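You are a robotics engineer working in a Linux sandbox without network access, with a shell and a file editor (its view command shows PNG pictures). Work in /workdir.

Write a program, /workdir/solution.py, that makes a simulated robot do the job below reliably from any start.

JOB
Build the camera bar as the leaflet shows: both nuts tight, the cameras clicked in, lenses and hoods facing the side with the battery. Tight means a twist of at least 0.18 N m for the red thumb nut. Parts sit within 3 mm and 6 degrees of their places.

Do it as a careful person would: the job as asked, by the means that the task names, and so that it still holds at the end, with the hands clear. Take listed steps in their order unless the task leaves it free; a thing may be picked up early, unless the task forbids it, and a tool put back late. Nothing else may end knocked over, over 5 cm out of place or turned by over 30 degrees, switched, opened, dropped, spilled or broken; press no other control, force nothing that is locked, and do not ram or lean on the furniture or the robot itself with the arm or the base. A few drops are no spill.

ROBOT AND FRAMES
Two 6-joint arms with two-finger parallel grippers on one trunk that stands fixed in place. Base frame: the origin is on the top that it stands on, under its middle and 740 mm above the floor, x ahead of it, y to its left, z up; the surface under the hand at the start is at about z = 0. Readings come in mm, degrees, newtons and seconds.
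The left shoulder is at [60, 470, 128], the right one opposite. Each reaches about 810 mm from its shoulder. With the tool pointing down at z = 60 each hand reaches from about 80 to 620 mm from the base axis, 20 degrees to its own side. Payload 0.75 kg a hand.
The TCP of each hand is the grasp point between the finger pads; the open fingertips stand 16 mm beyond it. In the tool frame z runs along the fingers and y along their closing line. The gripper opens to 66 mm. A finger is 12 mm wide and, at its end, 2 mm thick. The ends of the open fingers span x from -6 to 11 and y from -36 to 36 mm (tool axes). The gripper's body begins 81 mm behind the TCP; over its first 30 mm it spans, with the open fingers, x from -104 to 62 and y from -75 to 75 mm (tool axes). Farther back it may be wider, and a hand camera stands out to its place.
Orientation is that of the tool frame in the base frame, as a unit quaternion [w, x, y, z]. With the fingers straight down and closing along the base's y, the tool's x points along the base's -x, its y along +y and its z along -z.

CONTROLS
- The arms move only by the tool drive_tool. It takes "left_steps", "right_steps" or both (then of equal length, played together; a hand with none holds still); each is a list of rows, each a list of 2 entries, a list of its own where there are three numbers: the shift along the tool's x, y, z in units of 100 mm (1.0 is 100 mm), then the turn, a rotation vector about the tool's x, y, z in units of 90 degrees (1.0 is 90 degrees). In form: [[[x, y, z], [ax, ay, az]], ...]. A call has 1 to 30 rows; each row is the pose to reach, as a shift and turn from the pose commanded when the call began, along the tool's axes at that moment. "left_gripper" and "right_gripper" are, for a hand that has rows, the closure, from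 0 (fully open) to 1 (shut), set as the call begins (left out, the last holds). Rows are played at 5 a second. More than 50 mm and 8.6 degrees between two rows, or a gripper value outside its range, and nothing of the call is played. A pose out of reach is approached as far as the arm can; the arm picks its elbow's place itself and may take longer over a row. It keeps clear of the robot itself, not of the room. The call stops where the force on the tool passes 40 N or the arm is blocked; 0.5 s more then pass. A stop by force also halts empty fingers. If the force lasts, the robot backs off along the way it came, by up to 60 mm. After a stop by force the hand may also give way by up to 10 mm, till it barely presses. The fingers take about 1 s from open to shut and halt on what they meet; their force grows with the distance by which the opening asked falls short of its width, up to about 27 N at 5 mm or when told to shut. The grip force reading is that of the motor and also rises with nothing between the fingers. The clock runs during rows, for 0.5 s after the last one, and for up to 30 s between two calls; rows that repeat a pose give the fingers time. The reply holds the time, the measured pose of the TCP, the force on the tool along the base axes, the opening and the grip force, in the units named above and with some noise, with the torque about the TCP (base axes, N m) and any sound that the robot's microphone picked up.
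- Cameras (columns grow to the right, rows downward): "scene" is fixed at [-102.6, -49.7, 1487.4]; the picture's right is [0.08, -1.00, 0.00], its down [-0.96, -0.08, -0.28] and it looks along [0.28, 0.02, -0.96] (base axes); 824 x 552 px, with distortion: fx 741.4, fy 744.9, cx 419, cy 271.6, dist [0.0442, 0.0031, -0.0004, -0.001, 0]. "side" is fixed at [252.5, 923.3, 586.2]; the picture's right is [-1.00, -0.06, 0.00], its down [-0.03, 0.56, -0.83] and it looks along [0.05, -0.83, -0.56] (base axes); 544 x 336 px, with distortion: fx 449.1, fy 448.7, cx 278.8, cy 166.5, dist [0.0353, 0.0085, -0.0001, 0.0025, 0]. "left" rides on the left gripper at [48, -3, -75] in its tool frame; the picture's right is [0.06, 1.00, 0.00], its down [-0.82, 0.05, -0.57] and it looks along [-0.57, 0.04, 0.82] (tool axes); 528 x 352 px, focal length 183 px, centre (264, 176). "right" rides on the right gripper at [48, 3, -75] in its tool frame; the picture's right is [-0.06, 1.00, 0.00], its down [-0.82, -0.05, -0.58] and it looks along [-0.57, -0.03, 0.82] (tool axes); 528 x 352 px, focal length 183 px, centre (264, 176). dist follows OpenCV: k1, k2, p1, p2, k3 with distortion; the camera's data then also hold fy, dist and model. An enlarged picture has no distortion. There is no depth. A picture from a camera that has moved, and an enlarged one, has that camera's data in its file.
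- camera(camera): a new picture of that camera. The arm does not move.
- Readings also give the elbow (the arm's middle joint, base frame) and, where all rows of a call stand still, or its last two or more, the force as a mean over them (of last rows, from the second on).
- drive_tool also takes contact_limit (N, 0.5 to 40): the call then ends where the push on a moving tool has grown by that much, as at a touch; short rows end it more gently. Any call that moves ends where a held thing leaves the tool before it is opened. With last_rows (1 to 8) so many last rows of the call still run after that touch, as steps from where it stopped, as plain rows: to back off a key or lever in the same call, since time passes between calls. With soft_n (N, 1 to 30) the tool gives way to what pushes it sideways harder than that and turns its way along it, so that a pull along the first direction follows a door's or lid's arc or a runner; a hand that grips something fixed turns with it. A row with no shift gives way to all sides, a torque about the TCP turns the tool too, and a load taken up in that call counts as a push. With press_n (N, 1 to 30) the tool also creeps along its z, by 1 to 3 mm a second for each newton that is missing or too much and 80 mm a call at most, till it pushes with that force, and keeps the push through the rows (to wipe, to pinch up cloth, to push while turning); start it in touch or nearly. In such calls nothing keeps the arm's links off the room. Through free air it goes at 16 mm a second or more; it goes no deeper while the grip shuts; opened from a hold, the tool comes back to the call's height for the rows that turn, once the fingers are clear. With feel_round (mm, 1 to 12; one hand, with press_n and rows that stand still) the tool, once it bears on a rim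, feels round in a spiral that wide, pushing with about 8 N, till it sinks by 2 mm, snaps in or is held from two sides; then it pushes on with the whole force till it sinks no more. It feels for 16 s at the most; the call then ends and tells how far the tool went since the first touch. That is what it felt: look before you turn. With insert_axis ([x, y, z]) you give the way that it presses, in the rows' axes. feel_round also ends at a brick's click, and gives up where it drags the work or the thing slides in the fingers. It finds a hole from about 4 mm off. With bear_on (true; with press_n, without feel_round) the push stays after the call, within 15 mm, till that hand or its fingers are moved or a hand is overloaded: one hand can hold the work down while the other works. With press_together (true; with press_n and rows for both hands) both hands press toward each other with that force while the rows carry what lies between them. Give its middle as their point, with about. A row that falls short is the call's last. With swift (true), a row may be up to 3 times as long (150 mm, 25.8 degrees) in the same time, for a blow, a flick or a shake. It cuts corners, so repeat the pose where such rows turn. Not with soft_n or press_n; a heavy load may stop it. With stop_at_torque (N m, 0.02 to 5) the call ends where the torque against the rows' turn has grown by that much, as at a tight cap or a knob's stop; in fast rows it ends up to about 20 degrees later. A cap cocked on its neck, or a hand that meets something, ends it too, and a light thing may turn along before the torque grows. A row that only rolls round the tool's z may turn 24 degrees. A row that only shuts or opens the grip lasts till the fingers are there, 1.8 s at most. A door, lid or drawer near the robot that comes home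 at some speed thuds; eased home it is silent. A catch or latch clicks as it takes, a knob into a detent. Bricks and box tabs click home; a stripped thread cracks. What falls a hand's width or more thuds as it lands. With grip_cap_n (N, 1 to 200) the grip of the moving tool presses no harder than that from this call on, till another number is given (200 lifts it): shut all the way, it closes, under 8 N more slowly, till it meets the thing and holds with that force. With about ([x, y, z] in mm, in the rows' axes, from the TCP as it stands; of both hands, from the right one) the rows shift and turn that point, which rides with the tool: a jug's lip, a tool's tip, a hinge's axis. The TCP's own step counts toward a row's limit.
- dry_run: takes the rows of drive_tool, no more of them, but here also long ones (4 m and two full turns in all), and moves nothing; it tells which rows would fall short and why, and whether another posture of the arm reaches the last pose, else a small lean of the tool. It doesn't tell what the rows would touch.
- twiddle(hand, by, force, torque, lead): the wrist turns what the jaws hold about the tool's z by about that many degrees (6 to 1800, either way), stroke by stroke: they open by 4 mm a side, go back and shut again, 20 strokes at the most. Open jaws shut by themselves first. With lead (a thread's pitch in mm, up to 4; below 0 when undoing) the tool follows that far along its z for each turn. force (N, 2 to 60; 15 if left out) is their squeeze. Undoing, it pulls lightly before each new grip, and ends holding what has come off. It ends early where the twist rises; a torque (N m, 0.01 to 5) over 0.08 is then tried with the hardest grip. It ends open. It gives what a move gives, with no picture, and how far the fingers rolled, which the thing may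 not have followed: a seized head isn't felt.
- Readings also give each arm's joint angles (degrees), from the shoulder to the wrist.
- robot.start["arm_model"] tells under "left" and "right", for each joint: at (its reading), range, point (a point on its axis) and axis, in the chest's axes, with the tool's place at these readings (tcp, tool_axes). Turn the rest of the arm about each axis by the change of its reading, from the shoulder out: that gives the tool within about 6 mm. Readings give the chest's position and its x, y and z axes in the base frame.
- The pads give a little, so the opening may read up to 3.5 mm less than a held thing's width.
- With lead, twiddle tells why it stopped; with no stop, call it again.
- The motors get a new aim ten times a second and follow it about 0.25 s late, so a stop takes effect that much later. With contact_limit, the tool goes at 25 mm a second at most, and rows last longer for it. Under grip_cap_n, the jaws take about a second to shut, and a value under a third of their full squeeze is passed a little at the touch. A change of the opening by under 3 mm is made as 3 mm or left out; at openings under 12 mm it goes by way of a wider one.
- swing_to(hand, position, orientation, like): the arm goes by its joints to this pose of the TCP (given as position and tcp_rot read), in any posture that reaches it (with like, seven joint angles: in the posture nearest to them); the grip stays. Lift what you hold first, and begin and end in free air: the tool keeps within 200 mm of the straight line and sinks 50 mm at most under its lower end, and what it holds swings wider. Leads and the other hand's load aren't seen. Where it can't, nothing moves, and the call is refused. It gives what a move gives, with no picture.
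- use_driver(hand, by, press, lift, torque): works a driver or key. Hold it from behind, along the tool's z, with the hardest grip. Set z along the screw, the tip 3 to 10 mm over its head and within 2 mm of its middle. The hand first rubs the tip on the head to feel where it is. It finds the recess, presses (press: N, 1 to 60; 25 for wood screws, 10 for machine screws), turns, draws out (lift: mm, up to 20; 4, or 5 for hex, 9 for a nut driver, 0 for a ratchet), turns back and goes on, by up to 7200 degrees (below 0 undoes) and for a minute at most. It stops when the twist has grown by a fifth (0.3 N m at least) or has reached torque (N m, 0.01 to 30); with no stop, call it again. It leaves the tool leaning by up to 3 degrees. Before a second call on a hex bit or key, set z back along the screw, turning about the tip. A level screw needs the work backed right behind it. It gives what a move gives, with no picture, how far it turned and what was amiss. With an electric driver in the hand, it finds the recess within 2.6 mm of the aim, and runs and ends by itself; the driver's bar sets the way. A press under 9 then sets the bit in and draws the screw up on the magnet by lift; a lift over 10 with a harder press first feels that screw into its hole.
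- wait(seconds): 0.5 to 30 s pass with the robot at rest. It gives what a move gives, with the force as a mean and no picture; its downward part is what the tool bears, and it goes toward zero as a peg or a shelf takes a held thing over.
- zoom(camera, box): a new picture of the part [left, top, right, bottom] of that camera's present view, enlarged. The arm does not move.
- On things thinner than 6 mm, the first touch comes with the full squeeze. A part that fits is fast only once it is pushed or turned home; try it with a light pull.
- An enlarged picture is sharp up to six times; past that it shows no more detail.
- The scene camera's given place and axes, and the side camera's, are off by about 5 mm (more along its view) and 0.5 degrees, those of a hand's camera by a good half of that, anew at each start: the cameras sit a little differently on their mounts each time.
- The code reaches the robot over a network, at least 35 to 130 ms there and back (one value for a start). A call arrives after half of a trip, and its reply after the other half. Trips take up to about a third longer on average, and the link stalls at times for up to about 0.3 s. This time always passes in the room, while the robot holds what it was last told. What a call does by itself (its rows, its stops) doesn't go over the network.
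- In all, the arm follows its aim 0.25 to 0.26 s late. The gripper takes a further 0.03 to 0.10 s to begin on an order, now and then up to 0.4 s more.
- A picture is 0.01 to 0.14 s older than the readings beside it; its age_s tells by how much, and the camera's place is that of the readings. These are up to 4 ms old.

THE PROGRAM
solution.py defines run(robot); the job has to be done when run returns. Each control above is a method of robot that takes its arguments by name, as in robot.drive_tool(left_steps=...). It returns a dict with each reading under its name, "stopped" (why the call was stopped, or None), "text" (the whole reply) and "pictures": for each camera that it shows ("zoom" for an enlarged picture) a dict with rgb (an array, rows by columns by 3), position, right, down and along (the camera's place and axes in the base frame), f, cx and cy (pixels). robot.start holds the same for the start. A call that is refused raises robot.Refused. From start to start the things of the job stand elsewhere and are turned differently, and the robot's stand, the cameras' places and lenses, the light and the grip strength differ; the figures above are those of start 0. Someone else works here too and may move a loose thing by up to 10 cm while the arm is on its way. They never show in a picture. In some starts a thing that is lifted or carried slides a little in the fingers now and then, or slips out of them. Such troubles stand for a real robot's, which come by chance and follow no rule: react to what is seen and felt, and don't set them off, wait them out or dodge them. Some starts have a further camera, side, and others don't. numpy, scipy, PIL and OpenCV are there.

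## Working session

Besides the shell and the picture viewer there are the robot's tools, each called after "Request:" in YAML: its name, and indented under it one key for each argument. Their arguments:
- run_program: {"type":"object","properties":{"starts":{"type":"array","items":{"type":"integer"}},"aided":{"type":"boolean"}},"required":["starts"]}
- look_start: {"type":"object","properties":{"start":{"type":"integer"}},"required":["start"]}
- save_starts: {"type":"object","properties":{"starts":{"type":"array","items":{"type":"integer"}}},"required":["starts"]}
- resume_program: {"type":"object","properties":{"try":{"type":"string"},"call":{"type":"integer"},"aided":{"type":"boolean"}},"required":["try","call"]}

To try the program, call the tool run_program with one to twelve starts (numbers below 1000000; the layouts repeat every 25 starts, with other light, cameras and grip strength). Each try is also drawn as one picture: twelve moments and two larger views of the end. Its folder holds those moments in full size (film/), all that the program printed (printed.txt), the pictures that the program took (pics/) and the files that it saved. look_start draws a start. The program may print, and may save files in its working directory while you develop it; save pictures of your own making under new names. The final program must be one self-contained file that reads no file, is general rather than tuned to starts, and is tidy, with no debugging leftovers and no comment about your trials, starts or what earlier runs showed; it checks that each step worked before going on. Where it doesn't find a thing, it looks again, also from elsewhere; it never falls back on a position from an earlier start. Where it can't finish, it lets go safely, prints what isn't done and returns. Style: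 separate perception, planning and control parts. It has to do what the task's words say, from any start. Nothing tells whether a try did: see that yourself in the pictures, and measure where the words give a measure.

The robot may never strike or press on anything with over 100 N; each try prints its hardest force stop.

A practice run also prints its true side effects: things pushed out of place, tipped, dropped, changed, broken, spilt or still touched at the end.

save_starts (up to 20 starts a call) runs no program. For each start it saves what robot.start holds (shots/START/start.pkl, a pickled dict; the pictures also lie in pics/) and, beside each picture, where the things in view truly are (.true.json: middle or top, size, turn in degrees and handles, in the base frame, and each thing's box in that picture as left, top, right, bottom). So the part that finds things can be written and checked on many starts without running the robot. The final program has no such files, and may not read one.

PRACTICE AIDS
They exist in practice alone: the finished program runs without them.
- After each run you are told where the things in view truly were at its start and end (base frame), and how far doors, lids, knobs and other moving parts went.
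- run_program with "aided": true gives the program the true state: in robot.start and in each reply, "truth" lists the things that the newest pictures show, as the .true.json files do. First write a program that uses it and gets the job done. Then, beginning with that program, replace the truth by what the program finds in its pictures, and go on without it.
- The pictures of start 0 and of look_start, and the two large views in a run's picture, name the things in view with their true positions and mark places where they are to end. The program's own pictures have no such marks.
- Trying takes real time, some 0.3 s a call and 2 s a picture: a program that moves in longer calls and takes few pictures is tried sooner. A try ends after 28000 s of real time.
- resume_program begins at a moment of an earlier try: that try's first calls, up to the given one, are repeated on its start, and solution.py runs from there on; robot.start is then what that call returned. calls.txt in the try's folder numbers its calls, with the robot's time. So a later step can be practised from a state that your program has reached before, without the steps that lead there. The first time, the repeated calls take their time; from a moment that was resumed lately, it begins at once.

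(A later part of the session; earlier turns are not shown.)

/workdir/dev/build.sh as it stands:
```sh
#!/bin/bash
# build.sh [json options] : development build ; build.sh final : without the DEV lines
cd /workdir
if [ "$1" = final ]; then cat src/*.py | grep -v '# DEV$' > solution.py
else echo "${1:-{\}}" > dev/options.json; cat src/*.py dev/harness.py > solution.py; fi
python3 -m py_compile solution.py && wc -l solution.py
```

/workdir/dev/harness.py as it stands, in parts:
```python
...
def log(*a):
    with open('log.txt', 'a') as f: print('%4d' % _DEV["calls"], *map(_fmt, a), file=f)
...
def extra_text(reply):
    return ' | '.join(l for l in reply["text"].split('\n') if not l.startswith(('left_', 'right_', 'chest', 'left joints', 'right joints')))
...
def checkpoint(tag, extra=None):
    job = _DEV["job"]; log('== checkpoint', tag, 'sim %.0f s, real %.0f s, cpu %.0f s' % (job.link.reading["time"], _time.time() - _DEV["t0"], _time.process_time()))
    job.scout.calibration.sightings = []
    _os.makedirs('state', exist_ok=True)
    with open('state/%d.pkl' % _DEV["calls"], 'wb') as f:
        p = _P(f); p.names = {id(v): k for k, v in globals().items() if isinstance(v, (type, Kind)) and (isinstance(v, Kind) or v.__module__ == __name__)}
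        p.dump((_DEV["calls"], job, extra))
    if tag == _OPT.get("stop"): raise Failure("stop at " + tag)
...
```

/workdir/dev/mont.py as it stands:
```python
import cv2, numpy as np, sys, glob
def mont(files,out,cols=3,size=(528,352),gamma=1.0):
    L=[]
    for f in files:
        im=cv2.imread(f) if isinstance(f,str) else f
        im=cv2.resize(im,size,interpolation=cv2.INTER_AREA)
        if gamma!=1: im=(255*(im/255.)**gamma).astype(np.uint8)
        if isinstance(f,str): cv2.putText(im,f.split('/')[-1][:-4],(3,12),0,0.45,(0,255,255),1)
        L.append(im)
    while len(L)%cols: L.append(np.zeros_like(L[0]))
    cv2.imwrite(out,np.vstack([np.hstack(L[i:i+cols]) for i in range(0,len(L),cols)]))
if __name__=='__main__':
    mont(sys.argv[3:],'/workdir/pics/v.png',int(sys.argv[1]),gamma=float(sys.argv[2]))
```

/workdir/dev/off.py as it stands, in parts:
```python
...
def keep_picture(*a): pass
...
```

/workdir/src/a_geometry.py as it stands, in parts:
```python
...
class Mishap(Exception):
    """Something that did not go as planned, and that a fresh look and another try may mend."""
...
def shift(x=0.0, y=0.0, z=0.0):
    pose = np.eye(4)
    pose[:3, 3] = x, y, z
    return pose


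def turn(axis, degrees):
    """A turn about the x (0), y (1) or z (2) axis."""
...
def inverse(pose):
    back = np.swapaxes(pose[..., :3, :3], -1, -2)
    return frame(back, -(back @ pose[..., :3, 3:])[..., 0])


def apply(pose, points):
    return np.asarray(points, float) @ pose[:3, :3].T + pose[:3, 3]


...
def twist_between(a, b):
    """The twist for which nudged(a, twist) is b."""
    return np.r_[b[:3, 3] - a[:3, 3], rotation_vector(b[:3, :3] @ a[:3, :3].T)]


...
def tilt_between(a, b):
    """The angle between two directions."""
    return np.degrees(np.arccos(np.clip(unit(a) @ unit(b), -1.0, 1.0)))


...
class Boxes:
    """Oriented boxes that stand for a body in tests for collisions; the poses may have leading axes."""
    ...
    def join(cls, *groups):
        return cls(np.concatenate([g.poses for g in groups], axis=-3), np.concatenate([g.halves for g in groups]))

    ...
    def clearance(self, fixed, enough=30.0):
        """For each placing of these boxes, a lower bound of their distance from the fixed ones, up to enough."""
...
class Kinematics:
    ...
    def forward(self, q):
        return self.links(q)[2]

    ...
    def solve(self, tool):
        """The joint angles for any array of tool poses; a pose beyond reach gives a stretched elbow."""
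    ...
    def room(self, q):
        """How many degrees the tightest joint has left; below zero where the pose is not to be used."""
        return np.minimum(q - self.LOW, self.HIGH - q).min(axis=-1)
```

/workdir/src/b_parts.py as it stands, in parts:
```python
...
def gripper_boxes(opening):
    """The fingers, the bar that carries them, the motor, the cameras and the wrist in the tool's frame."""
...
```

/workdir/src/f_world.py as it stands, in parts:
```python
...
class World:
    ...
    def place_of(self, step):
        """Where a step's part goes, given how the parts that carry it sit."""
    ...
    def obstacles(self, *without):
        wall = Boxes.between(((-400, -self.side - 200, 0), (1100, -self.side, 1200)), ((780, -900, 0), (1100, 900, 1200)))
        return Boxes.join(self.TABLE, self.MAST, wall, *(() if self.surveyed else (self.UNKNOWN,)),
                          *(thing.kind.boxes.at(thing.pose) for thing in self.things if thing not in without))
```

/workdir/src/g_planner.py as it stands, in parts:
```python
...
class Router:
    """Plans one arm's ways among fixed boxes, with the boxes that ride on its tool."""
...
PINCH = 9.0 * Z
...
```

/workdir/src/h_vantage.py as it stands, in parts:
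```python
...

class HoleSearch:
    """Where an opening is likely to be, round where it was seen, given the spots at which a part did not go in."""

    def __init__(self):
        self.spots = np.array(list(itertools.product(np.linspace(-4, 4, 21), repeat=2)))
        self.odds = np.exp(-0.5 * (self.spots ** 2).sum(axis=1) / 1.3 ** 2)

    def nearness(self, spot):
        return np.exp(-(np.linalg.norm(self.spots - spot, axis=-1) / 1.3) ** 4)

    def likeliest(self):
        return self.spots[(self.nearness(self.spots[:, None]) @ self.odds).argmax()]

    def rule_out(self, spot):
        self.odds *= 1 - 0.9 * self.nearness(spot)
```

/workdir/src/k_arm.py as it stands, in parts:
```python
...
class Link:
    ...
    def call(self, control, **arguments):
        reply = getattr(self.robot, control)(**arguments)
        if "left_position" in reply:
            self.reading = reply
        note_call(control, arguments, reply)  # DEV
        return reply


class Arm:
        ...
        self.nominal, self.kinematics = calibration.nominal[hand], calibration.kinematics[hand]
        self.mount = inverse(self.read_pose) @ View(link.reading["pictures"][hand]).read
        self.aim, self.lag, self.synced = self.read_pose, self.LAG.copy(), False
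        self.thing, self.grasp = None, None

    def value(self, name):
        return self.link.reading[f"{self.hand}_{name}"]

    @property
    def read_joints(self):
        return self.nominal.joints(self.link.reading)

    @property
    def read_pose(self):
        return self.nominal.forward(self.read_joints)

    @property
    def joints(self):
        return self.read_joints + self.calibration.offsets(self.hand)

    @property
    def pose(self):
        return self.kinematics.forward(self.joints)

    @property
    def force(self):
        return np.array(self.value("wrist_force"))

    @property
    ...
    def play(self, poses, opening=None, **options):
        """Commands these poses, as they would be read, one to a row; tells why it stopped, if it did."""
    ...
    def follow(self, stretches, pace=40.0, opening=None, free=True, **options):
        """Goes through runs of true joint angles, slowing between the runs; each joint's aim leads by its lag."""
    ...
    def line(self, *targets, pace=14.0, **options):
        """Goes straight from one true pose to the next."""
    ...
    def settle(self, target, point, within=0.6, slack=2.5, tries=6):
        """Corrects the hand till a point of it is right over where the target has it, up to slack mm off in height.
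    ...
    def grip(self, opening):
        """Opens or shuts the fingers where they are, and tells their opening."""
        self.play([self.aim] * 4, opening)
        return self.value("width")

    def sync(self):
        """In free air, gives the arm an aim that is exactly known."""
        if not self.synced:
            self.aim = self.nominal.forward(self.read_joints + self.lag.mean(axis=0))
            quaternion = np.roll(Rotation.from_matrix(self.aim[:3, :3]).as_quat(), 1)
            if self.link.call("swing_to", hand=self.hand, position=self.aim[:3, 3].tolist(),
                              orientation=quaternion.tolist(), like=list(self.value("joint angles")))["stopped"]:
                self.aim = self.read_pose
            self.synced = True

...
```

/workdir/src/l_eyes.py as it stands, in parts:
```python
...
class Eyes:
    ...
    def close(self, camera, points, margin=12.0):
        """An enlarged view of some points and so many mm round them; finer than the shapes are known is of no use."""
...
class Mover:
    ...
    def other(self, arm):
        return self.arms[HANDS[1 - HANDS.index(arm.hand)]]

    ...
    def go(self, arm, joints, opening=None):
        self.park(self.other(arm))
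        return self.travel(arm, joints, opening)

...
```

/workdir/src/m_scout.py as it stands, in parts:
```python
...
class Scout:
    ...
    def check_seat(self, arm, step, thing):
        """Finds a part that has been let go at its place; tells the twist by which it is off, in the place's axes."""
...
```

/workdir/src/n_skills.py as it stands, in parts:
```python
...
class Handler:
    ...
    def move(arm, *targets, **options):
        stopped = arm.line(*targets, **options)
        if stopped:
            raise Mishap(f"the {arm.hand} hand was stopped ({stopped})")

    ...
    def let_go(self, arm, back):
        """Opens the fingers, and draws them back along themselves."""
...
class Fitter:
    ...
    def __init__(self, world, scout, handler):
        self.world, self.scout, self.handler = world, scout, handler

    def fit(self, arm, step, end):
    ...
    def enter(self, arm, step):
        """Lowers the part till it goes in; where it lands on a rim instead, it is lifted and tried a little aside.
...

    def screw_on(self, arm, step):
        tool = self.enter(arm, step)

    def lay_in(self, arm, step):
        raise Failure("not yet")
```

Request:
resume_program:
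  try: "013_start3"
  call: 225
  aided: true

```text
start 3: the program ran to its end; ended at 519 s after 25 calls; force stops 0; side effects: none; picture: runs/017_start3/film.png
truly, at the start (base frame, mm): camera bar foot middle [316.0, -76.0, 20.0], turned -172.0 degrees; upright middle [390.0, 365.0, 67.0], turned -90.0 degrees; upright middle [390.0, 300.0, 67.0], turned -90.0 degrees; camera rail middle [462.0, 265.0, 15.0], turned -90.0 degrees; camera cradle middle [126.0, 46.0, 10.0], turned -82.0 degrees; sun hood middle [163.0, -299.0, 14.0], turned 107.0 degrees; camera cradle middle [435.0, -457.0, 14.0], turned -168.0 degrees; sun hood middle [365.0, -345.0, 18.0], turned -90.0 degrees; camera cradle middle [73.0, -250.0, 10.0], turned -146.0 degrees; sun hood middle [271.0, -358.0, 18.0], turned 166.0 degrees; bar battery middle [287.0, 370.0, 36.0], turned -106.0 degrees; green recorder middle [256.0, 204.0, 18.0], turned -92.0 degrees; red thumb nut middle [355.0, 213.0, 12.0], turned -161.0 degrees; red thumb nut middle [214.0, 452.0, 8.0], turned -39.0 degrees; bar camera middle [560.0, -419.0, 14.0], turned -134.0 degrees; bar camera middle [454.0, -309.0, 18.0], turned -21.0 degrees
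truly, at the end (base frame, mm): camera bar foot middle [316.0, -76.0, 20.0], turned -172.0 degrees; upright middle [266.0, -120.0, 77.0], turned -172.0 degrees; upright middle [377.0, -104.0, 77.0], turned 97.0 degrees; camera rail middle [322.0, -111.0, 125.0], turned 8.0 degrees; camera cradle middle [126.0, 46.0, 10.0], turned -82.0 degrees; sun hood middle [163.0, -299.0, 14.0], turned 107.0 degrees; camera cradle middle [435.0, -457.0, 14.0], turned -168.0 degrees; sun hood middle [365.0, -345.0, 18.0], turned -90.0 degrees; camera cradle middle [73.0, -250.0, 10.0], turned -146.0 degrees; sun hood middle [271.0, -358.0, 18.0], turned 166.0 degrees; bar battery middle [287.0, 370.0, 36.0], turned -106.0 degrees; green recorder middle [256.0, 204.0, 18.0], turned -92.0 degrees; red thumb nut middle [377.0, -104.0, 139.0], turned -108.0 degrees; red thumb nut middle [214.0, 452.0, 8.0], turned -39.0 degrees; bar camera middle [560.0, -419.0, 14.0], turned -134.0 degrees; bar camera middle [454.0, -309.0, 18.0], turned -21.0 degrees
```

```bash
cd /workdir; cat runs/017_start3/log.txt; python3 dev/mont.py 3 1 runs/017_start3/dbg/*_[at].jpg
```

```text
 227   held 0.75 47.62 [-0.57 0.08 1.53 -0.95 0.43 -0.21]
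 227    red 0.99
 227   build 0.83 239.80 [-0.08 0.34 0.08 0.1 0.08 0.02]
 227   carrier 0.00 0.00 [0 0 0 0 0 0]
 227   line up 0.90 1.00
 228    settle [-0.48 0.61 1.06 0.15 0.02 0.21]
 229    settle [0.2 0.2 0.97 0.15 0.06 -0.01]
 230   landed [0 0] [0.38 0.6 0.11] [6.1 9.1 5.2]
 231    settle [0.05 0.73 0.51 0.18 -0 -0.22]
 232    settle [-0.31 0.15 -1.01 -0.04 0.12 -0.01]
 233   landed [-0.4 -0.8] [0.08 -0.16 -3.69] [-0.2 2.6 3.3]
 233 in [0.03 -0.04 10.31 0.12 0.09 0.01] [-0.2 2.6 3.3] [-0.16, 0.12, -0.04] 24.60 time: 449.0
 234 [('camera bar foot', [316.0, -76.0, 20.0], 0, -172.0), ('upright', [266.0, -120.0, 77.0], 0, -172.0), ('upright', [377.0, -104.0, 77.0], 0, 98.0), ('camera rail', [322.0, -112.0, 125.0], 0, 8.0), ('red thumb nut', [378.0, -104.0, 144.0], 1, 42.0)]
 235 down [-0.86 0.98 6.24 0.18 0.2 0.11] [1.8 1.6 6.3] [-0.12, 0.23, -0.02] 24.60 time: 450.9
 236 down [-0.31 1.4 6.15 0.45 -0.01 0.06] [2.8 5.6 15.6] [-0.2, 0.36, -0.05] 24.60 time: 452.8
 238 [('camera bar foot', [316.0, -76.0, 20.0], 0, -172.0), ('upright', [266.0, -120.0, 77.0], 0, -172.0), ('upright', [377.0, -104.0, 77.0], 1, 98.0), ('camera rail', [322.0, -111.0, 125.0], 1, 9.0), ('red thumb nut', [378.0, -103.0, 139.0], 1, 43.0)]
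 238 == checkpoint on sim 453 s, real 30 s, cpu 1 s
 239     ! twiddle the grip shut on nothing []
 239 twiddle [0.5 0.35 18.37 2.84 -2.44 -131.89] [-1.7 -2.7 -0.4] [0.12, -0.15, -0.01] 0.00 time: 511.6 | fingers rolled: 152.0 | strokes: 3 | stopped: the grip shut on nothing
 241 [('camera bar foot', [316.0, -76.0, 20.0], 0, -172.0), ('upright', [266.0, -120.0, 77.0], 0, -172.0), ('upright', [377.0, -104.0, 77.0], 0, 97.0), ('camera rail', [322.0, -111.0, 125.0], 0, 8.0), ('red thumb nut', [377.0, -104.0, 139.0], 0, -108.0)]
 242     ! twiddle the jaws are shut, and hold nothing []
 242 twiddle [0.66 0.37 18.58 2.86 -2.42 -131.96] [-0.6 -1.4 -0.9] [0.07, -0.14, 0.03] 0.00 time: 514.0 | fingers rolled: 0.0 | strokes: 0 | stopped: the jaws are shut, and hold nothing
 244 [('camera bar foot', [316.0, -76.0, 20.0], 0, -172.0), ('upright', [266.0, -120.0, 77.0], 0, -172.0), ('upright', [377.0, -104.0, 77.0], 0, 97.0), ('camera rail', [322.0, -111.0, 125.0], 0, 8.0), ('red thumb nut', [377.0, -104.0, 139.0], 0, -108.0)]
 245     ! twiddle the jaws are shut, and hold nothing []
 245 twiddle [0.64 0.28 18.67 2.78 -2.4 -131.98] [-0.3 -1.1 -1.3] [0.06, -0.13, 0.0] 0.00 time: 516.4 | fingers rolled: 0.0 | strokes: 0 | stopped: the jaws are shut, and hold nothing
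 247 [('camera bar foot', [316.0, -76.0, 20.0], 0, -172.0), ('upright', [266.0, -120.0, 77.0], 0, -172.0), ('upright', [377.0, -104.0, 77.0], 0, 97.0), ('camera rail', [322.0, -111.0, 125.0], 0, 8.0), ('red thumb nut', [377.0, -104.0, 139.0], 0, -108.0)]
 248     ! twiddle the jaws are shut, and hold nothing []
 248 twiddle [0.65 0.2 18.76 2.79 -2.41 -131.98] [-0.5 -1.4 -0.4] [0.07, -0.11, 0.01] 0.00 time: 518.8 | fingers rolled: 0.0 | strokes: 0 | stopped: the jaws are shut, and hold nothing
 250 [('camera bar foot', [316.0, -76.0, 20.0], 0, -172.0), ('upright', [266.0, -120.0, 77.0], 0, -172.0), ('upright', [377.0, -104.0, 77.0], 0, 97.0), ('camera rail', [322.0, -111.0, 125.0], 0, 8.0), ('red thumb nut', [377.0, -104.0, 139.0], 0, -108.0)]
```

```bash
cd /workdir; ls runs/017_start3/state; cat > dev/s6.py <<'E'
def script(job,extra):
    arm,step,tool=extra
    eyes=job.scout.eyes
    def st(tag): log(tag,twist_between(tool,arm.pose),'lag',(arm.nominal.solve(arm.aim)-arm.read_joints),arm.force,arm.value('ft_torque'),arm.value('width'),extra_text(arm.link.reading))
    def pic(tag): keep_picture(eyes.close(arm.hand,apply(tool,[(0,0,0),(0,0,40)])),[],tag)
    def truth():
        r=arm.link.call('camera',camera='scene')
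        log([(t['name'],t['centre'],t['tilt'],t['yaw']) for t in r['truth'] if t['centre'][2]>60 and t['name'][:3] in ('red','upr','cam') or 'foot' in t['name']])
    def roll_to(a,pace,**o):
        q=arm.nominal.solve(arm.aim); n=int(abs(a-q[5])/pace)+1
        return arm.play([arm.aim@turn(2,x) for x in np.linspace(0,a-q[5],n+1)[1:]],**o)
    arm.line(shift(z=5)@tool,pace=3,free=False); st('ease')
    log(arm.joints, twist_between(arm.kinematics.forward(arm.joints+(0,0,0,0,0,10)),arm.pose@turn(2,10)))
    roll_to(160,12,stop_at_torque=0.12); st('first')
    arm.grip(34); st('open'); truth()
    place=tool@inverse(arm.grasp.pose)
    mid=place@shift(z=11.5)@turn(1,180)@shift(*-PINCH); mid=max((mid@turn(2,a) for a in range(0,360,5)),key=lambda p:np.trace(p[:3,:3].T@arm.pose[:3,:3]))
    arm.line(mid,pace=5); arm.settle(mid,PINCH,slack=1.5); st('mid')
    for k in range(9):
        roll_to(-160,23,opening=34); arm.grip(0); st('grip')
        s=roll_to(160,12,stop_at_torque=0.12); st('stroke'); truth()
        if s: break
        arm.grip(34)
    pic('a'); checkpoint('snug',extra)
    for k in range(16):
        arm.play([arm.aim@turn(2,4)]*3); st('step')
        if k%4==3: truth()
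    arm.grip(34); truth()
E
dev/build.sh '{"resume":"/workdir/runs/017_start3/state/238.pkl","script":"/workdir/dev/s6.py","pictures":true}'
```

```text
238.pkl
2344 solution.py
```

Request:
resume_program:
  try: "017_start3"
  call: 238
  aided: true

```text
start 3: the program ran to its end; ended at 608 s after 78 calls; force stops 0; side effects: none; picture: runs/018_start3/film.png
truly, at the start (base frame, mm): camera bar foot middle [316.0, -76.0, 20.0], turned -172.0 degrees; upright middle [390.0, 365.0, 67.0], turned -90.0 degrees; upright middle [390.0, 300.0, 67.0], turned -90.0 degrees; camera rail middle [462.0, 265.0, 15.0], turned -90.0 degrees; camera cradle middle [126.0, 46.0, 10.0], turned -82.0 degrees; sun hood middle [163.0, -299.0, 14.0], turned 107.0 degrees; camera cradle middle [435.0, -457.0, 14.0], turned -168.0 degrees; sun hood middle [365.0, -345.0, 18.0], turned -90.0 degrees; camera cradle middle [73.0, -250.0, 10.0], turned -146.0 degrees; sun hood middle [271.0, -358.0, 18.0], turned 166.0 degrees; bar battery middle [287.0, 370.0, 36.0], turned -106.0 degrees; green recorder middle [256.0, 204.0, 18.0], turned -92.0 degrees; red thumb nut middle [355.0, 213.0, 12.0], turned -161.0 degrees; red thumb nut middle [214.0, 452.0, 8.0], turned -39.0 degrees; bar camera middle [560.0, -419.0, 14.0], turned -134.0 degrees; bar camera middle [454.0, -309.0, 18.0], turned -21.0 degrees
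truly, at the end (base frame, mm): camera bar foot middle [316.0, -76.0, 20.0], turned -172.0 degrees; upright middle [266.0, -120.0, 77.0], turned -173.0 degrees; upright middle [376.0, -104.0, 77.0], turned 99.0 degrees; camera rail middle [322.0, -112.0, 125.0], turned 9.0 degrees; camera cradle middle [126.0, 46.0, 10.0], turned -82.0 degrees; sun hood middle [163.0, -299.0, 14.0], turned 107.0 degrees; camera cradle middle [435.0, -457.0, 14.0], turned -168.0 degrees; sun hood middle [365.0, -345.0, 18.0], turned -90.0 degrees; camera cradle middle [73.0, -250.0, 10.0], turned -146.0 degrees; sun hood middle [271.0, -358.0, 18.0], turned 166.0 degrees; bar battery middle [287.0, 370.0, 36.0], turned -106.0 degrees; green recorder middle [256.0, 204.0, 18.0], turned -92.0 degrees; red thumb nut middle [376.0, -104.0, 135.0], turned 95.0 degrees; red thumb nut middle [214.0, 452.0, 8.0], turned -39.0 degrees; bar camera middle [560.0, -419.0, 14.0], turned -134.0 degrees; bar camera middle [454.0, -309.0, 18.0], turned -21.0 degrees
```

```bash
cd /workdir; cat runs/018_start3/log.txt | sed "s/('upright', \[266.0, -120.0, 77.0\], 0, -172.0), //; s/'camera bar foot'/F/; s/'upright'/U/g; s/'camera rail'/R/; s/'red thumb nut'/N/; s/\.0\b//g; s/right joints allow a turn about the tool's z of//"
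```

```text
 239 ease [-1.18 0.04 6.08 0.15 0.21 -0.24] lag [-0.16 -0.09 -0.05 -0.4 0.1 -0.06] [-2.7 -2.3 2.4] [0.35, -0.05, 0.04] 24.60 time: 454.9
 239 [50.57 25.65 67.43 -1.59 86.69 13.52] [0 0 0 -0 0 -0]
 240 first [-1.9 -1.47 5.36 1.43 -2.27 -146.51] lag [-0.16 -0.11 -0.17 -0.28 -0.24 0.38] [-5.4 -3.8 3.3] [0.02, 0.12, 0.03] 24.60 time: 458.2
 241 open [-1.07 -1.44 4.34 1.44 -2.22 -146.81] lag [-0.07 -0.23 -0.17 -0.32 -0.09 0.16] [-1.4 -0.6 1.4] [-0.15, 0.14, 0.01] 33.80 time: 459.9
 242 [(F, [316, -76, 20], 0, -172), (U, [377, -104, 77], 0, 98), (R, [322, -112, 125], 0, 8), (N, [377, -104, 139], 0, -103)]
 243    settle [-0.25 -0.68 -0.64 -0.22 0.01 -0.29]
 244    settle [0.48 1.39 2.66 0.36 -0.29 0.16]
 245    settle [0.89 1.6 1.19 0.5 -0.31 -0.22]
 246    settle [-1.34 -1.54 0.86 -0.31 0.35 -0.17]
 247    settle [-0.41 -0.68 -0.05 -0.2 0.15 0.15]
 248    settle [0.1 0.15 -0.56 0.01 -0.01 0.19]
 248 mid [-0.66 -0.43 -0.06 1.13 -1.56 -149.24] lag [-0.15 -2.35 -0.69 0.13 0.18 -0.46] [-1.6 -0.2 -3.5] [0.17, -0.13, -0.02] 33.80 time: 468.8
 250 grip [-0.8 -0.25 3.2 -1.19 1.95 172.63] lag [-0.13 -2.2 -0.31 0.02 -0.21 -0.1] [-2.8 -3.3 -0.2] [0.15, -0.14, 0.01] 24.80 time: 473.9
 251 stroke [-1.82 0.14 3.43 1.1 -1.32 -146.57] lag [-0.25 -2.18 -0.31 0.02 -0.3 0.56] [2.1 4.8 -0.8] [-0.18, 0.3, 0] 24.80 time: 479.9
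 252 [(F, [316, -76, 20], 0, -172), (U, [265, -120, 77], 1, -172), (U, [377, -104, 79], 0, 97), (R, [321, -112, 126], 1, 8), (N, [376, -105, 140], 0, -62)]
 255 grip [-0.34 0.04 5.12 -1.63 1.51 172.53] lag [-0.14 -1.97 -0.31 0.09 -0.03 -0.21] [4.2 5.7 0.6] [-0.13, 0.1, -0.03] 24.60 time: 486.7
 256 stroke [-1.45 -0.48 4.75 1.3 -0.91 -146.61] lag [-0.1 -1.87 -0.54 -0.16 -0.08 0.68] [0.2 1.2 0.2] [-0.09, 0.08, 0.06] 24.60 time: 494
 257 [(F, [316, -76, 20], 0, -172), (U, [265, -120, 77], 1, -172), (U, [377, -105, 78], 1, 97), (R, [321, -113, 125], 0, 8), (N, [377, -106, 138], 1, -24)]
 260 grip [0.03 -0.89 6.97 -1.84 1.39 172.44] lag [-0.07 -1.72 -0.36 0.15 -0.08 -0.22] [-0.3 -1.1 -0.1] [0.16, -0.19, 0.01] 24.40 time: 500.8
 261 stroke [-1.23 -0.78 6.42 1.59 -0.86 -146.61] lag [-0.1 -1.67 -0.55 -0.07 -0.07 0.69] [-0.1 0.4 0] [-0.04, 0.08, 0.02] 23.90 time: 508.8
 262 [(F, [316, -76, 20], 0, -172), (U, [265, -120, 77], 1, -173), (U, [377, -105, 78], 1, 97), (R, [321, -113, 125], 0, 7), (N, [377, -106, 137], 1, 15)]
 265 grip [0.14 0.12 9.67 -1.9 0.64 172.37] lag [-0.03 -1.55 -0.13 -0.11 -0.06 -0.24] [4 4.7 1.8] [-0.14, 0.05, 0.01] 23.20 time: 515.8
 266 stroke [-0.67 -0.09 9.69 2.11 -0.59 -146.66] lag [-0.12 -1.49 -0.22 -0.03 -0.14 0.62] [0.5 2.4 0.2] [-0.1, -0.03, 0.07] 23.00 time: 522.6
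 267 [(F, [316, -76, 20], 0, -172), (U, [265, -120, 77], 0, -173), (U, [377, -105, 77], 1, 97), (R, [322, -113, 125], 1, 8), (N, [377, -106, 136], 1, 54)]
 270 grip [-0.27 -0.47 9.99 -1.87 0.77 172.68] lag [-0.04 -1.45 -0.22 -0.08 -0.15 0.07] [0.5 1.1 -0.7] [-0.15, 0.03, 0.01] 23.00 time: 529.5
 271 stroke [-0.74 -0.71 9.63 1.99 -0.56 -146.64] lag [-0.05 -1.42 -0.34 -0.09 -0.15 0.71] [-0.2 -1.4 0.2] [-0.05, -0.07, 0] 23.00 time: 535.5
 272 [(F, [316, -76, 20], 0, -172), (U, [265, -120, 77], 0, -173), (U, [377, -105, 77], 1, 97), (R, [322, -113, 125], 1, 8), (N, [378, -106, 135], 1, 95)]
 275     ! drive_tool stopped in row 3 (right hand): the held thing left the tool; the commanded pose is now the measured one []
 275 grip [-0.71 -0.18 12.37 -2 0.32 172.7] lag [-0 -0 0 -0 -0 -0] [2.3 2.8 0.7] [-0.14, 0.1, -0.01] 0.00 time: 542.3 | stopped in row 3 (right hand): the held thing left the tool; the commanded pose is now the measured one
 276 stroke [-0.91 0.18 11.87 2.29 0.07 -147.01] lag [0.03 0.01 -0.11 -0.18 0.17 0.39] [-2.7 -3.4 -2.3] [0.17, -0.18, 0.03] 0.00 time: 548.4
 277 [(F, [316, -76, 20], 0, -172), (U, [266, -120, 77], 0, -173), (U, [376, -104, 77], 0, 99), (R, [322, -112, 125], 0, 9), (N, [376, -104, 135], 0, 95)]
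 280 grip [-0.55 -0.06 11.76 -2.15 0.31 172.43] lag [-0.03 0 -0.12 0.08 0.19 -0.22] [-2.3 -2.6 -1.8] [0.14, -0.03, 0] 0.00 time: 555.8
 281 stroke [-0.77 -0.13 12.05 2.35 -0.22 -147.03] lag [-0.02 -0.02 -0.03 0.03 0.03 0.3] [3.8 5.6 3.1] [-0.15, 0.12, -0.02] 0.00 time: 561.8
 282 [(F, [316, -76, 20], 0, -172), (U, [266, -120, 77], 0, -173), (U, [376, -104, 77], 0, 99), (R, [322, -112, 125], 0, 9), (N, [376, -104, 135], 0, 95)]
 285 grip [-0.77 -0.49 12.14 -2.01 0.52 172.43] lag [-0.02 -0.02 -0.01 0.09 -0.07 -0.21] [-0.6 -1.5 -0.2] [0.07, -0.01, -0.01] 0.00 time: 569
 286 stroke [-0.92 -0.36 12.86 2.29 -0.43 -147.22] lag [-0.06 -0.05 0.17 0.13 -0.27 0.07] [-0.9 -1.3 0.3] [-0.02, 0.08, 0] 0.00 time: 575
 287 [(F, [316, -76, 20], 0, -172), (U, [266, -120, 77], 0, -173), (U, [376, -104, 77], 0, 99), (R, [322, -112, 125], 0, 9), (N, [376, -104, 135], 0, 95)]
 290 grip [-0.49 -0.23 12.42 -2.13 0.41 172.33] lag [-0.02 -0.02 0.04 0.11 -0.01 -0.32] [-0.5 -2.1 -0.7] [0.08, 0.05, 0.01] 0.00 time: 582.4
 291 stroke [-0.78 0.59 12.35 2.46 0.02 -146.91] lag [-0.03 -0.01 0.01 -0.08 0.15 0.42] [0.5 -0.6 -0.1] [0.1, -0.08, -0.01] 0.00 time: 588.5
 292 [(F, [316, -76, 20], 0, -172), (U, [266, -120, 77], 0, -173), (U, [376, -104, 77], 0, 99), (R, [322, -112, 125], 0, 9), (N, [376, -104, 135], 0, 95)]
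 294 == checkpoint snug sim 590 s, real 180 s, cpu 1 s
 295 step [-1.12 0.75 11.45 2.36 0.08 -151.11] lag [-0.04 -0.02 -0.15 -0.15 0.29 0.21] [-2.2 -3.1 -1.4] [0.07, -0.15, 0.05] 34.00 time: 591.8
 296 step [-0.99 0.18 10.2 2.43 -0.16 -155.08] lag [-0.05 0.01 -0.43 0.01 0.49 0.21] [4.5 4.9 2.6] [-0.12, 0.12, 0.01] 34.00 time: 593
 297 step [-2.05 -0.64 10.24 1.9 -0.39 -159.32] lag [-0.04 0.01 -0.42 -0.11 0.1 -0] [-3.5 -4.1 -1.3] [0.11, -0.03, 0.07] 34.00 time: 594.3
 298 step [-1.88 -0.62 10.45 1.93 -0.43 -162.65] lag [-0.04 -0.01 -0.35 -0.08 0.07 0.67] [-0.2 0.8 -1.2] [-0.06, 0.06, -0.01] 34.00 time: 595.5
 299 [(F, [316, -76, 20], 0, -172), (U, [266, -120, 77], 0, -173), (U, [376, -104, 77], 0, 99), (R, [322, -112, 125], 0, 9), (N, [376, -104, 135], 0, 95)]
 300 step [-1.88 -0.62 10.45 1.93 -0.43 -162.65] lag [-0.04 -0.01 -0.35 -0.08 0.07 -355.33] [0.4 0.8 0.1] [-0.06, 0.06, 0.01] 34.00 time: 596.5 | right hand out of reach, approached as far as the arm can: row 1 (row 1: joint 6 at its end (1 is at the shoulder); short by 1 mm and 4 degrees)
 301 step [-0.59 -1.46 10.66 1.68 -0.02 -162.96] lag [0.28 0 -0.32 -0.41 0.09 -351.3] [-4.2 -4.5 -2.4] [0.06, -0.16, -0.02] 34.00 time: 597.3 | right hand out of reach, approached as far as the arm can: row 1 (row 1: joint 6 at its end (1 is at the shoulder); short by 1 mm and 4 degrees)
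 302 step [0.3 -2.17 10.65 1.68 -0.02 -163.14] lag [0.42 -0 -0.31 -0.42 0.09 -347.34] [-4.2 -4.6 -2.8] [0.12, -0.13, -0.01] 34.00 time: 598.1 | right hand out of reach, approached as far as the arm can: row 1 (row 1: joint 6 at its end (1 is at the shoulder); short by 1 mm and 4 degrees)
 303 step [1 -2.63 10.98 1.34 0.49 -163.43] lag [0.69 0.02 -0.29 -0.84 0.11 -343.32] [-1.7 -1.5 -2] [0.04, -0.12, 0.01] 34.00 time: 599 | right hand out of reach, approached as far as the arm can: row 1 (row 1: joint 6 at its end (1 is at the shoulder); short by 1 mm and 4 degrees)
 304 [(F, [316, -76, 20], 0, -172), (U, [266, -120, 77], 0, -173), (U, [376, -104, 77], 0, 99), (R, [322, -112, 125], 0, 9), (N, [376, -104, 135], 0, 95)]
 305 step [1.48 -2.84 11.18 1.38 0.49 -163.46] lag [0.74 0.01 -0.23 -0.83 0.08 -339.31] [-2.7 -1 -3] [0.06, -0.13, -0.01] 34.00 time: 600 | right hand out of reach, approached as far as the arm can: row 1 (row 1: joint 6 at its end (1 is at the shoulder); short by 1 mm and 4 degrees)
 306 step [2.55 -3.66 11.43 1.36 0.59 -163.63] lag [0.93 0.03 -0.21 -0.89 0.07 -335.29] [-4.3 -3.6 -3.3] [0.11, -0.15, -0.03] 34.00 time: 600.9 | right hand out of reach, approached as far as the arm can: row 1 (row 1: joint 6 at its end (1 is at the shoulder); short by 1 mm and 4 degrees)
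 307 step [3.22 -4.18 11.48 1.05 0.98 -163.93] lag [1.17 0.03 -0.2 -1.24 0.08 -331.32] [-2.9 -2 -1.3] [0.06, -0.12, 0.03] 34.00 time: 601.7 | right hand out of reach, approached as far as the arm can: row 1 (row 1: joint 6 at its end (1 is at the shoulder); short by 1 mm and 4 degrees)
 308 step [3.71 -4.67 11.72 1.04 1.06 -164.05] lag [1.27 0.07 -0.22 -1.28 0.09 -327.34] [-2.2 -1.7 -1.6] [0.08, -0.13, 0.01] 34.00 time: 602.5 | right hand out of reach, approached as far as the arm can: row 1 (row 1: joint 6 at its end (1 is at the shoulder); short by 1 mm and 4 degrees)
 309 [(F, [316, -76, 20], 0, -172), (U, [266, -120, 77], 0, -173), (U, [376, -104, 77], 0, 99), (R, [322, -112, 125], 0, 9), (N, [376, -104, 135], 0, 95)]
 310 step [5.36 -5.68 12.17 0.85 1.47 -164.38] lag [1.62 0.07 -0.13 -1.59 0.09 -323.3] [-5.2 -3.7 -2.9] [0.09, -0.14, 0.01] 34.00 time: 603.5 | right hand out of reach, approached as far as the arm can: row 1 (row 1: joint 6 at its end (1 is at the shoulder); short by 1 mm and 4 degrees)
 311 step [5.86 -6.02 12.25 0.86 1.5 -164.46] lag [1.7 0.07 -0.12 -1.6 0.1 -319.31] [-0.6 0.2 -0.4] [-0.04, -0.04, -0.01] 34.00 time: 604.3 | right hand out of reach, approached as far as the arm can: row 1 (row 1: joint 6 at its end (1 is at the shoulder); short by 1 mm and 4 degrees)
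 312 step [6.2 -6.42 12.14 0.47 1.9 -164.72] lag [1.92 0.07 -0.14 -1.99 0.1 -315.33] [-0.7 -0.7 -0.8] [-0.07, 0, -0.01] 34.00 time: 605.1 | right hand out of reach, approached as far as the arm can: row 1 (row 1: joint 6 at its end (1 is at the shoulder); short by 1 mm and 4 degrees)
 313 step [7.3 -7.4 12.21 0.48 1.9 -164.87] lag [2.1 0.08 -0.14 -1.99 0.09 -311.3] [-2.7 -2.9 -0.8] [-0.01, -0.08, 0] 34.00 time: 605.9 | right hand out of reach, approached as far as the arm can: row 1 (row 1: joint 6 at its end (1 is at the shoulder); short by 1 mm and 4 degrees)
 314 [(F, [316, -76, 20], 0, -172), (U, [266, -120, 77], 0, -173), (U, [376, -104, 77], 0, 99), (R, [322, -112, 125], 0, 9), (N, [376, -104, 135], 0, 95)]
 316 [(F, [316, -76, 20], 0, -172), (U, [266, -120, 77], 0, -173), (U, [376, -104, 77], 0, 99), (R, [322, -112, 125], 0, 9), (N, [376, -104, 135], 0, 95)]
```

```bash
cd /workdir; python3 - <<'E'
def sub(path,a,b):
    s=open(path).read(); assert a in s,(path,a); open(path,'w').write(s.replace(a,b,1))
sub('src/k_arm.py','''    def sync(self):
        """In free air, gives the arm an aim that is exactly known."""
        if not self.synced:
            self.aim = self.nominal.forward(self.read_joints + self.lag.mean(axis=0))
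''','''    @property
    def resting_aim(self):
        """The aim that just bears the arm's weight where it is, so that its joints do not creep."""
        return self.nominal.forward(self.read_joints + self.lag.mean(axis=0))

    def rest(self):
        self.play([self.resting_aim])

    def sync(self):
        """In free air, gives the arm an aim that is exactly known."""
        if not self.synced:
            self.aim = self.resting_aim
''')
sub('src/h_vantage.py','''

class HoleSearch:''','''

def nut_stroke(router, place):
    """Joint angles along a long clockwise stroke of the hand round a nut's place, with as little lean as will do."""
    best = np.zeros((0, 6))
    for lean in (0, 4, -4, 7, -7, 10, -10, 13, -13, 16, -16, 20, -20):
        hold = shift(z=11.5) @ turn(1, 180 + lean) @ shift(*-PINCH)
        tools = np.array([place @ turn(2, -angle) @ hold for angle in range(0, 720, 10)])
        joints = router.kinematics.solve(np.array([tools, tools @ shift(z=-30)]))
        blocked = ((router.kinematics.room(joints) < 4) | (router.clearance(joints) < 0.5)).any(axis=0)
        ends = np.flatnonzero(np.r_[True, blocked, True])
        longest = np.diff(ends).argmax()
        best = max(best, joints[0, ends[longest]:ends[longest + 1] - 1], key=len)
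        if len(best) > 11:
            break
    return best


class HoleSearch:''')
s=open('src/n_skills.py').read()
i=s.index('    def screw_on('); j=s.index('    def lay_in(')
s=s[:i]+'''    def screw_on(self, arm, step):
        tool = self.enter(arm, step)
        self.handler.move(arm, shift(z=4) @ tool, pace=3, free=False)
        log("  on thread", twist_between(tool, arm.pose), arm.force)  # DEV

    def tighten(self, arm, step):
        """Turns a nut that sits on its stud till the twist has grown enough, stroke by stroke."""
        nut, opening = step.thing, 36.0
        place = shift(*nut.pose[:2, 3], self.world.place_of(step)[2, 3])
        router = Router(arm.kinematics, gripper_boxes(opening), Boxes.join(self.world.obstacles(nut), self.mover.other(arm).body))
        stroke = nut_stroke(router, place)
        start = arm.kinematics.forward(stroke[0])
        log("  stroke", len(stroke), tilt_between(start[:3, 2], -Z))  # DEV
        if not self.mover.go(arm, arm.kinematics.solve(start @ shift(z=-30)), opening):
            raise Mishap("there is no way to the nut")
        self.handler.move(arm, start, pace=7)
        for _ in range(330 // len(stroke)):
            arm.settle(start, PINCH, 1.0, 1.8, 3)
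            arm.rest()
            width = arm.grip(0.0)
            stopped = arm.follow([stroke[1:] - stroke[0] + arm.joints], 48.0, free=False, stop_at_torque=0.12)
            log("  turned", width, twist_between(start, arm.pose), arm.value("ft_torque"), stopped)  # DEV
            if stopped:
                return
            arm.grip(opening)
            arm.follow([stroke[-2::-1] - stroke[-1] + arm.joints], 60.0)

'''+s[j:]
s=s.replace('''        self.world, self.scout, self.handler = world, scout, handler
''','''        self.world, self.scout, self.handler, self.mover = world, scout, handler, handler.mover
''')
open('src/n_skills.py','w').write(s)
E
cat > dev/s6.py <<'E'
def script(job,extra):
    arm,step,tool=extra
    eyes=job.scout.eyes; F=job.fitter; F.mover=job.mover
    def st(tag): log(tag,twist_between(tool,arm.pose),'lag %.2f'%(arm.nominal.solve(arm.aim)-arm.read_joints)[5],arm.value('ft_torque')[2],arm.value('width'),extra_text(arm.link.reading)[12:])
    def truth():
        r=arm.link.call('camera',camera='scene')
        log([(t['name'][-4:],t['centre'],t['tilt'],t['yaw']) for t in r['truth'] if t['centre'][2]>60 and t['name'][:3] in ('red','cam') or 'foot' in t['name']])
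    thing=arm.thing; job.handler.let_go(arm,34); thing.pose=tool@inverse(inverse(thing.pose)@arm.pose@shift(z=34)); job.scout.check_seat(arm,step,thing); step.thing=thing
    F.tighten(arm,step); st('snug'); truth()
    arm.grip(36); arm.follow([arm.joints*(1,1,1,1,1,0)]); arm.rest(); arm.grip(0)
    checkpoint('snug',extra)
    for k in range(20):
        arm.play([arm.aim@turn(2,3)]*3); st('step')
        if k%4==3: truth()
    arm.grip(34); truth()
E
dev/build.sh '{"resume":"/workdir/runs/017_start3/state/238.pkl","script":"/workdir/dev/s6.py","pictures":true}'
```

```text
2392 solution.py
```

Request:
resume_program:
  try: "017_start3"
  call: 238
  aided: true

```text
start 3: the program ran to its end; ended at 669 s after 85 calls; force stops 0; side effects: none; picture: runs/019_start3/film.png
truly, at the start (base frame, mm): camera bar foot middle [316.0, -76.0, 20.0], turned -172.0 degrees; upright middle [390.0, 365.0, 67.0], turned -90.0 degrees; upright middle [390.0, 300.0, 67.0], turned -90.0 degrees; camera rail middle [462.0, 265.0, 15.0], turned -90.0 degrees; camera cradle middle [126.0, 46.0, 10.0], turned -82.0 degrees; sun hood middle [163.0, -299.0, 14.0], turned 107.0 degrees; camera cradle middle [435.0, -457.0, 14.0], turned -168.0 degrees; sun hood middle [365.0, -345.0, 18.0], turned -90.0 degrees; camera cradle middle [73.0, -250.0, 10.0], turned -146.0 degrees; sun hood middle [271.0, -358.0, 18.0], turned 166.0 degrees; bar battery middle [287.0, 370.0, 36.0], turned -106.0 degrees; green recorder middle [256.0, 204.0, 18.0], turned -92.0 degrees; red thumb nut middle [355.0, 213.0, 12.0], turned -161.0 degrees; red thumb nut middle [214.0, 452.0, 8.0], turned -39.0 degrees; bar camera middle [560.0, -419.0, 14.0], turned -134.0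 degrees; bar camera middle [454.0, -309.0, 18.0], turned -21.0 degrees
truly, at the end (base frame, mm): camera bar foot middle [316.0, -76.0, 20.0], turned -172.0 degrees; upright middle [266.0, -120.0, 77.0], turned -172.0 degrees; upright middle [376.0, -104.0, 77.0], turned 98.0 degrees; camera rail middle [322.0, -112.0, 125.0], turned 9.0 degrees; camera cradle middle [126.0, 46.0, 10.0], turned -82.0 degrees; sun hood middle [163.0, -299.0, 14.0], turned 107.0 degrees; camera cradle middle [435.0, -457.0, 14.0], turned -168.0 degrees; sun hood middle [365.0, -345.0, 18.0], turned -90.0 degrees; camera cradle middle [73.0, -250.0, 10.0], turned -146.0 degrees; sun hood middle [271.0, -358.0, 18.0], turned 166.0 degrees; bar battery middle [287.0, 370.0, 36.0], turned -106.0 degrees; green recorder middle [256.0, 204.0, 18.0], turned -92.0 degrees; red thumb nut middle [376.0, -104.0, 133.0], turned -2.0 degrees; red thumb nut middle [214.0, 452.0, 8.0], turned -39.0 degrees; bar camera middle [560.0, -419.0, 14.0], turned -134.0 degrees; bar camera middle [454.0, -309.0, 18.0], turned -21.0 degrees
```

```bash
cd /workdir; cat runs/019_start3/log.txt | sed "s/\.0\b//g; s/right joints allow a turn about the tool's z of//" | cut -c1-220
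```

```text
 242   build 0.81 301.02 [-0.24 -0.23 0.31 0.07 0.22 -0.06]
 242   seat 0.67 47.55 [-1.48 0.26 8.04 0.35 -1 0.35]
 242    red 0.99
 242   stroke 33 0.00
 242   travel right [50 25 64 -1 91 -160] 2
 244    settle [0.27 -0.56 -1.63 -0.34 0.14 -0.36]
 248   turned 23.90 [-0.71 0.04 1.14 0.19 -0.07 40.37] [0, -0.05, 0.06] None
 251    settle [-0.01 -0.84 -2.44 -0.42 0.2 -0.36]
 252    settle [-0.05 0.76 0.79 0.21 -0.11 -0.13]
 256   turned 24.20 [-0.55 0.07 -0.88 -0.01 0.25 40.37] [0.16, -0.15, 0.02] None
 259    settle [-0.05 0.71 0.17 0.25 0.03 -0.32]
 263   turned 24.40 [-0.62 0.03 -0.77 -0.06 0.13 40.65] [0.11, -0.12, 0.04] None
 266    settle [-0.04 0.85 -0.33 0.29 0.09 -0.4]
 270   turned 24.60 [-1.02 0.54 1.32 -0.13 0.04 40.67] [0.24, -0.16, 0.03] None
 273    settle [0.28 0.82 -0.44 0.33 0.17 -0.49]
 277   turned 24.40 [-1.36 0.39 0.97 -0.2 -0.03 40.64] [0.1, -0.02, 0.06] None
 280    settle [0.26 0.69 -0.76 0.27 0.26 -0.16]
 284   turned 24.60 [-1.15 0.62 1.43 -0.15 -0.08 40.48] [-0.17, 0.11, 0.04] None
 287    settle [0.51 0.48 -0.47 0.25 0.38 -0.32]
 291     ! drive_tool stopped in row 10 (right hand): the torque grew by the amount asked; the commanded pose is now the measured one []
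 291   turned 24.60 [-1.39 0.32 1.34 -0.31 -0.08 85.36] [-0.05, 0.21, -0.17] stopped in row 10 (right hand): the torque grew by the amount asked; the commanded pose is now the measured one
 291 snug [-3.1 -1.1 0.76 1.4 -0.45 -102] lag 0.00 -0.17 23.70 | stopped in row 10 (right hand): the torque grew by the amount asked; the commanded pose is now the measured one
 292 [('foot', [316, -76, 20], 0, -172), ('rail', [322, -114, 125], 0, 10), (' nut', [376, -105, 135], 0, 41)]
 296 == checkpoint snug sim 642 s, real 228 s, cpu 2 s
 297 step [-2.79 -1.78 2.18 0.36 0.59 12.67] lag 1.70 0.21 23.90 
 298 step [-2.66 -1.53 2.21 0.49 0.44 9.93] lag 1.94 0.23 23.90 
 299 step [-3 -1.79 2.35 0.47 0.55 6.77] lag 1.80 0.28 23.90 
 300 step [-2.98 -1.77 2.45 0.47 0.46 4.24] lag 2.23 0.30 23.90 
 301 [('foot', [316, -76, 20], 0, -172), ('rail', [322, -110, 125], 0, 7), (' nut', [376, -104, 134], 0, 28)]
 302 step [-3.01 -1.77 2.45 0.55 0.5 1.18] lag 2.22 0.32 23.90 
 303 step [-2.85 -1.77 2.49 0.63 0.47 -1.41] lag 2.65 0.35 23.90 
 304 step [-2.94 -1.72 2.51 0.66 0.44 -4.56] lag 2.49 0.33 23.90 
 305 step [-2.94 -1.72 2.6 0.67 0.38 -7.22] lag 2.81 0.43 23.90 
 306 [('foot', [316, -76, 20], 0, -172), ('rail', [322, -110, 125], 0, 7), (' nut', [376, -104, 135], 0, 17)]
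 307 step [-2.95 -1.61 2.68 0.71 0.28 -10.19] lag 2.80 0.43 23.90 
 308 step [-3.38 -1.44 2.72 0.74 0.35 -13.16] lag 2.82 0.53 23.90 
 309 step [-3.57 -1.53 2.78 0.73 0.33 -15.63] lag 3.33 0.47 24.20 
 310 step [-3.87 -1.27 2.77 0.76 0.32 -19.07] lag 2.86 0.46 24.40 
 311 [('foot', [316, -76, 20], 0, -172), ('rail', [322, -110, 126], 0, 7), (' nut', [377, -104, 135], 0, 9)]
 312 step [-3.99 -1.2 3.01 0.76 0.19 -22.24] lag 2.62 0.50 24.40 
 313 step [-4.39 -1.11 3.19 0.83 0.33 -24.95] lag 2.94 0.45 24.60 
 314 step [-4.73 -1.02 3.09 0.84 0.33 -29.05] lag 1.82 0.26 24.40 
 315 step [-4.82 -1.04 3.16 0.84 0.31 -30.76] lag 3.11 0.53 24.40 
 316 [('foot', [316, -76, 20], 0, -172), ('rail', [323, -110, 126], 1, 7), (' nut', [378, -104, 135], 1, 7)]
 317 step [-4.99 -0.9 3.16 0.86 0.28 -33.63] lag 3.21 0.55 24.40 
 318 step [-5.12 -0.72 3.22 0.91 0.25 -36.19] lag 3.62 0.59 24.40 
 319 step [-5.23 -0.68 3.19 0.91 0.22 -39.27] lag 3.52 0.61 24.40 
 320 step [-5.43 -0.52 3.03 0.98 0.2 -42.15] lag 3.62 0.64 24.40 
 321 [('foot', [316, -76, 20], 0, -172), ('rail', [322, -110, 126], 0, 7), (' nut', [377, -104, 135], 0, -4)]
 323 [('foot', [316, -76, 20], 0, -172), ('rail', [322, -112, 125], 0, 9), (' nut', [376, -104, 133], 0, -2)]
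```

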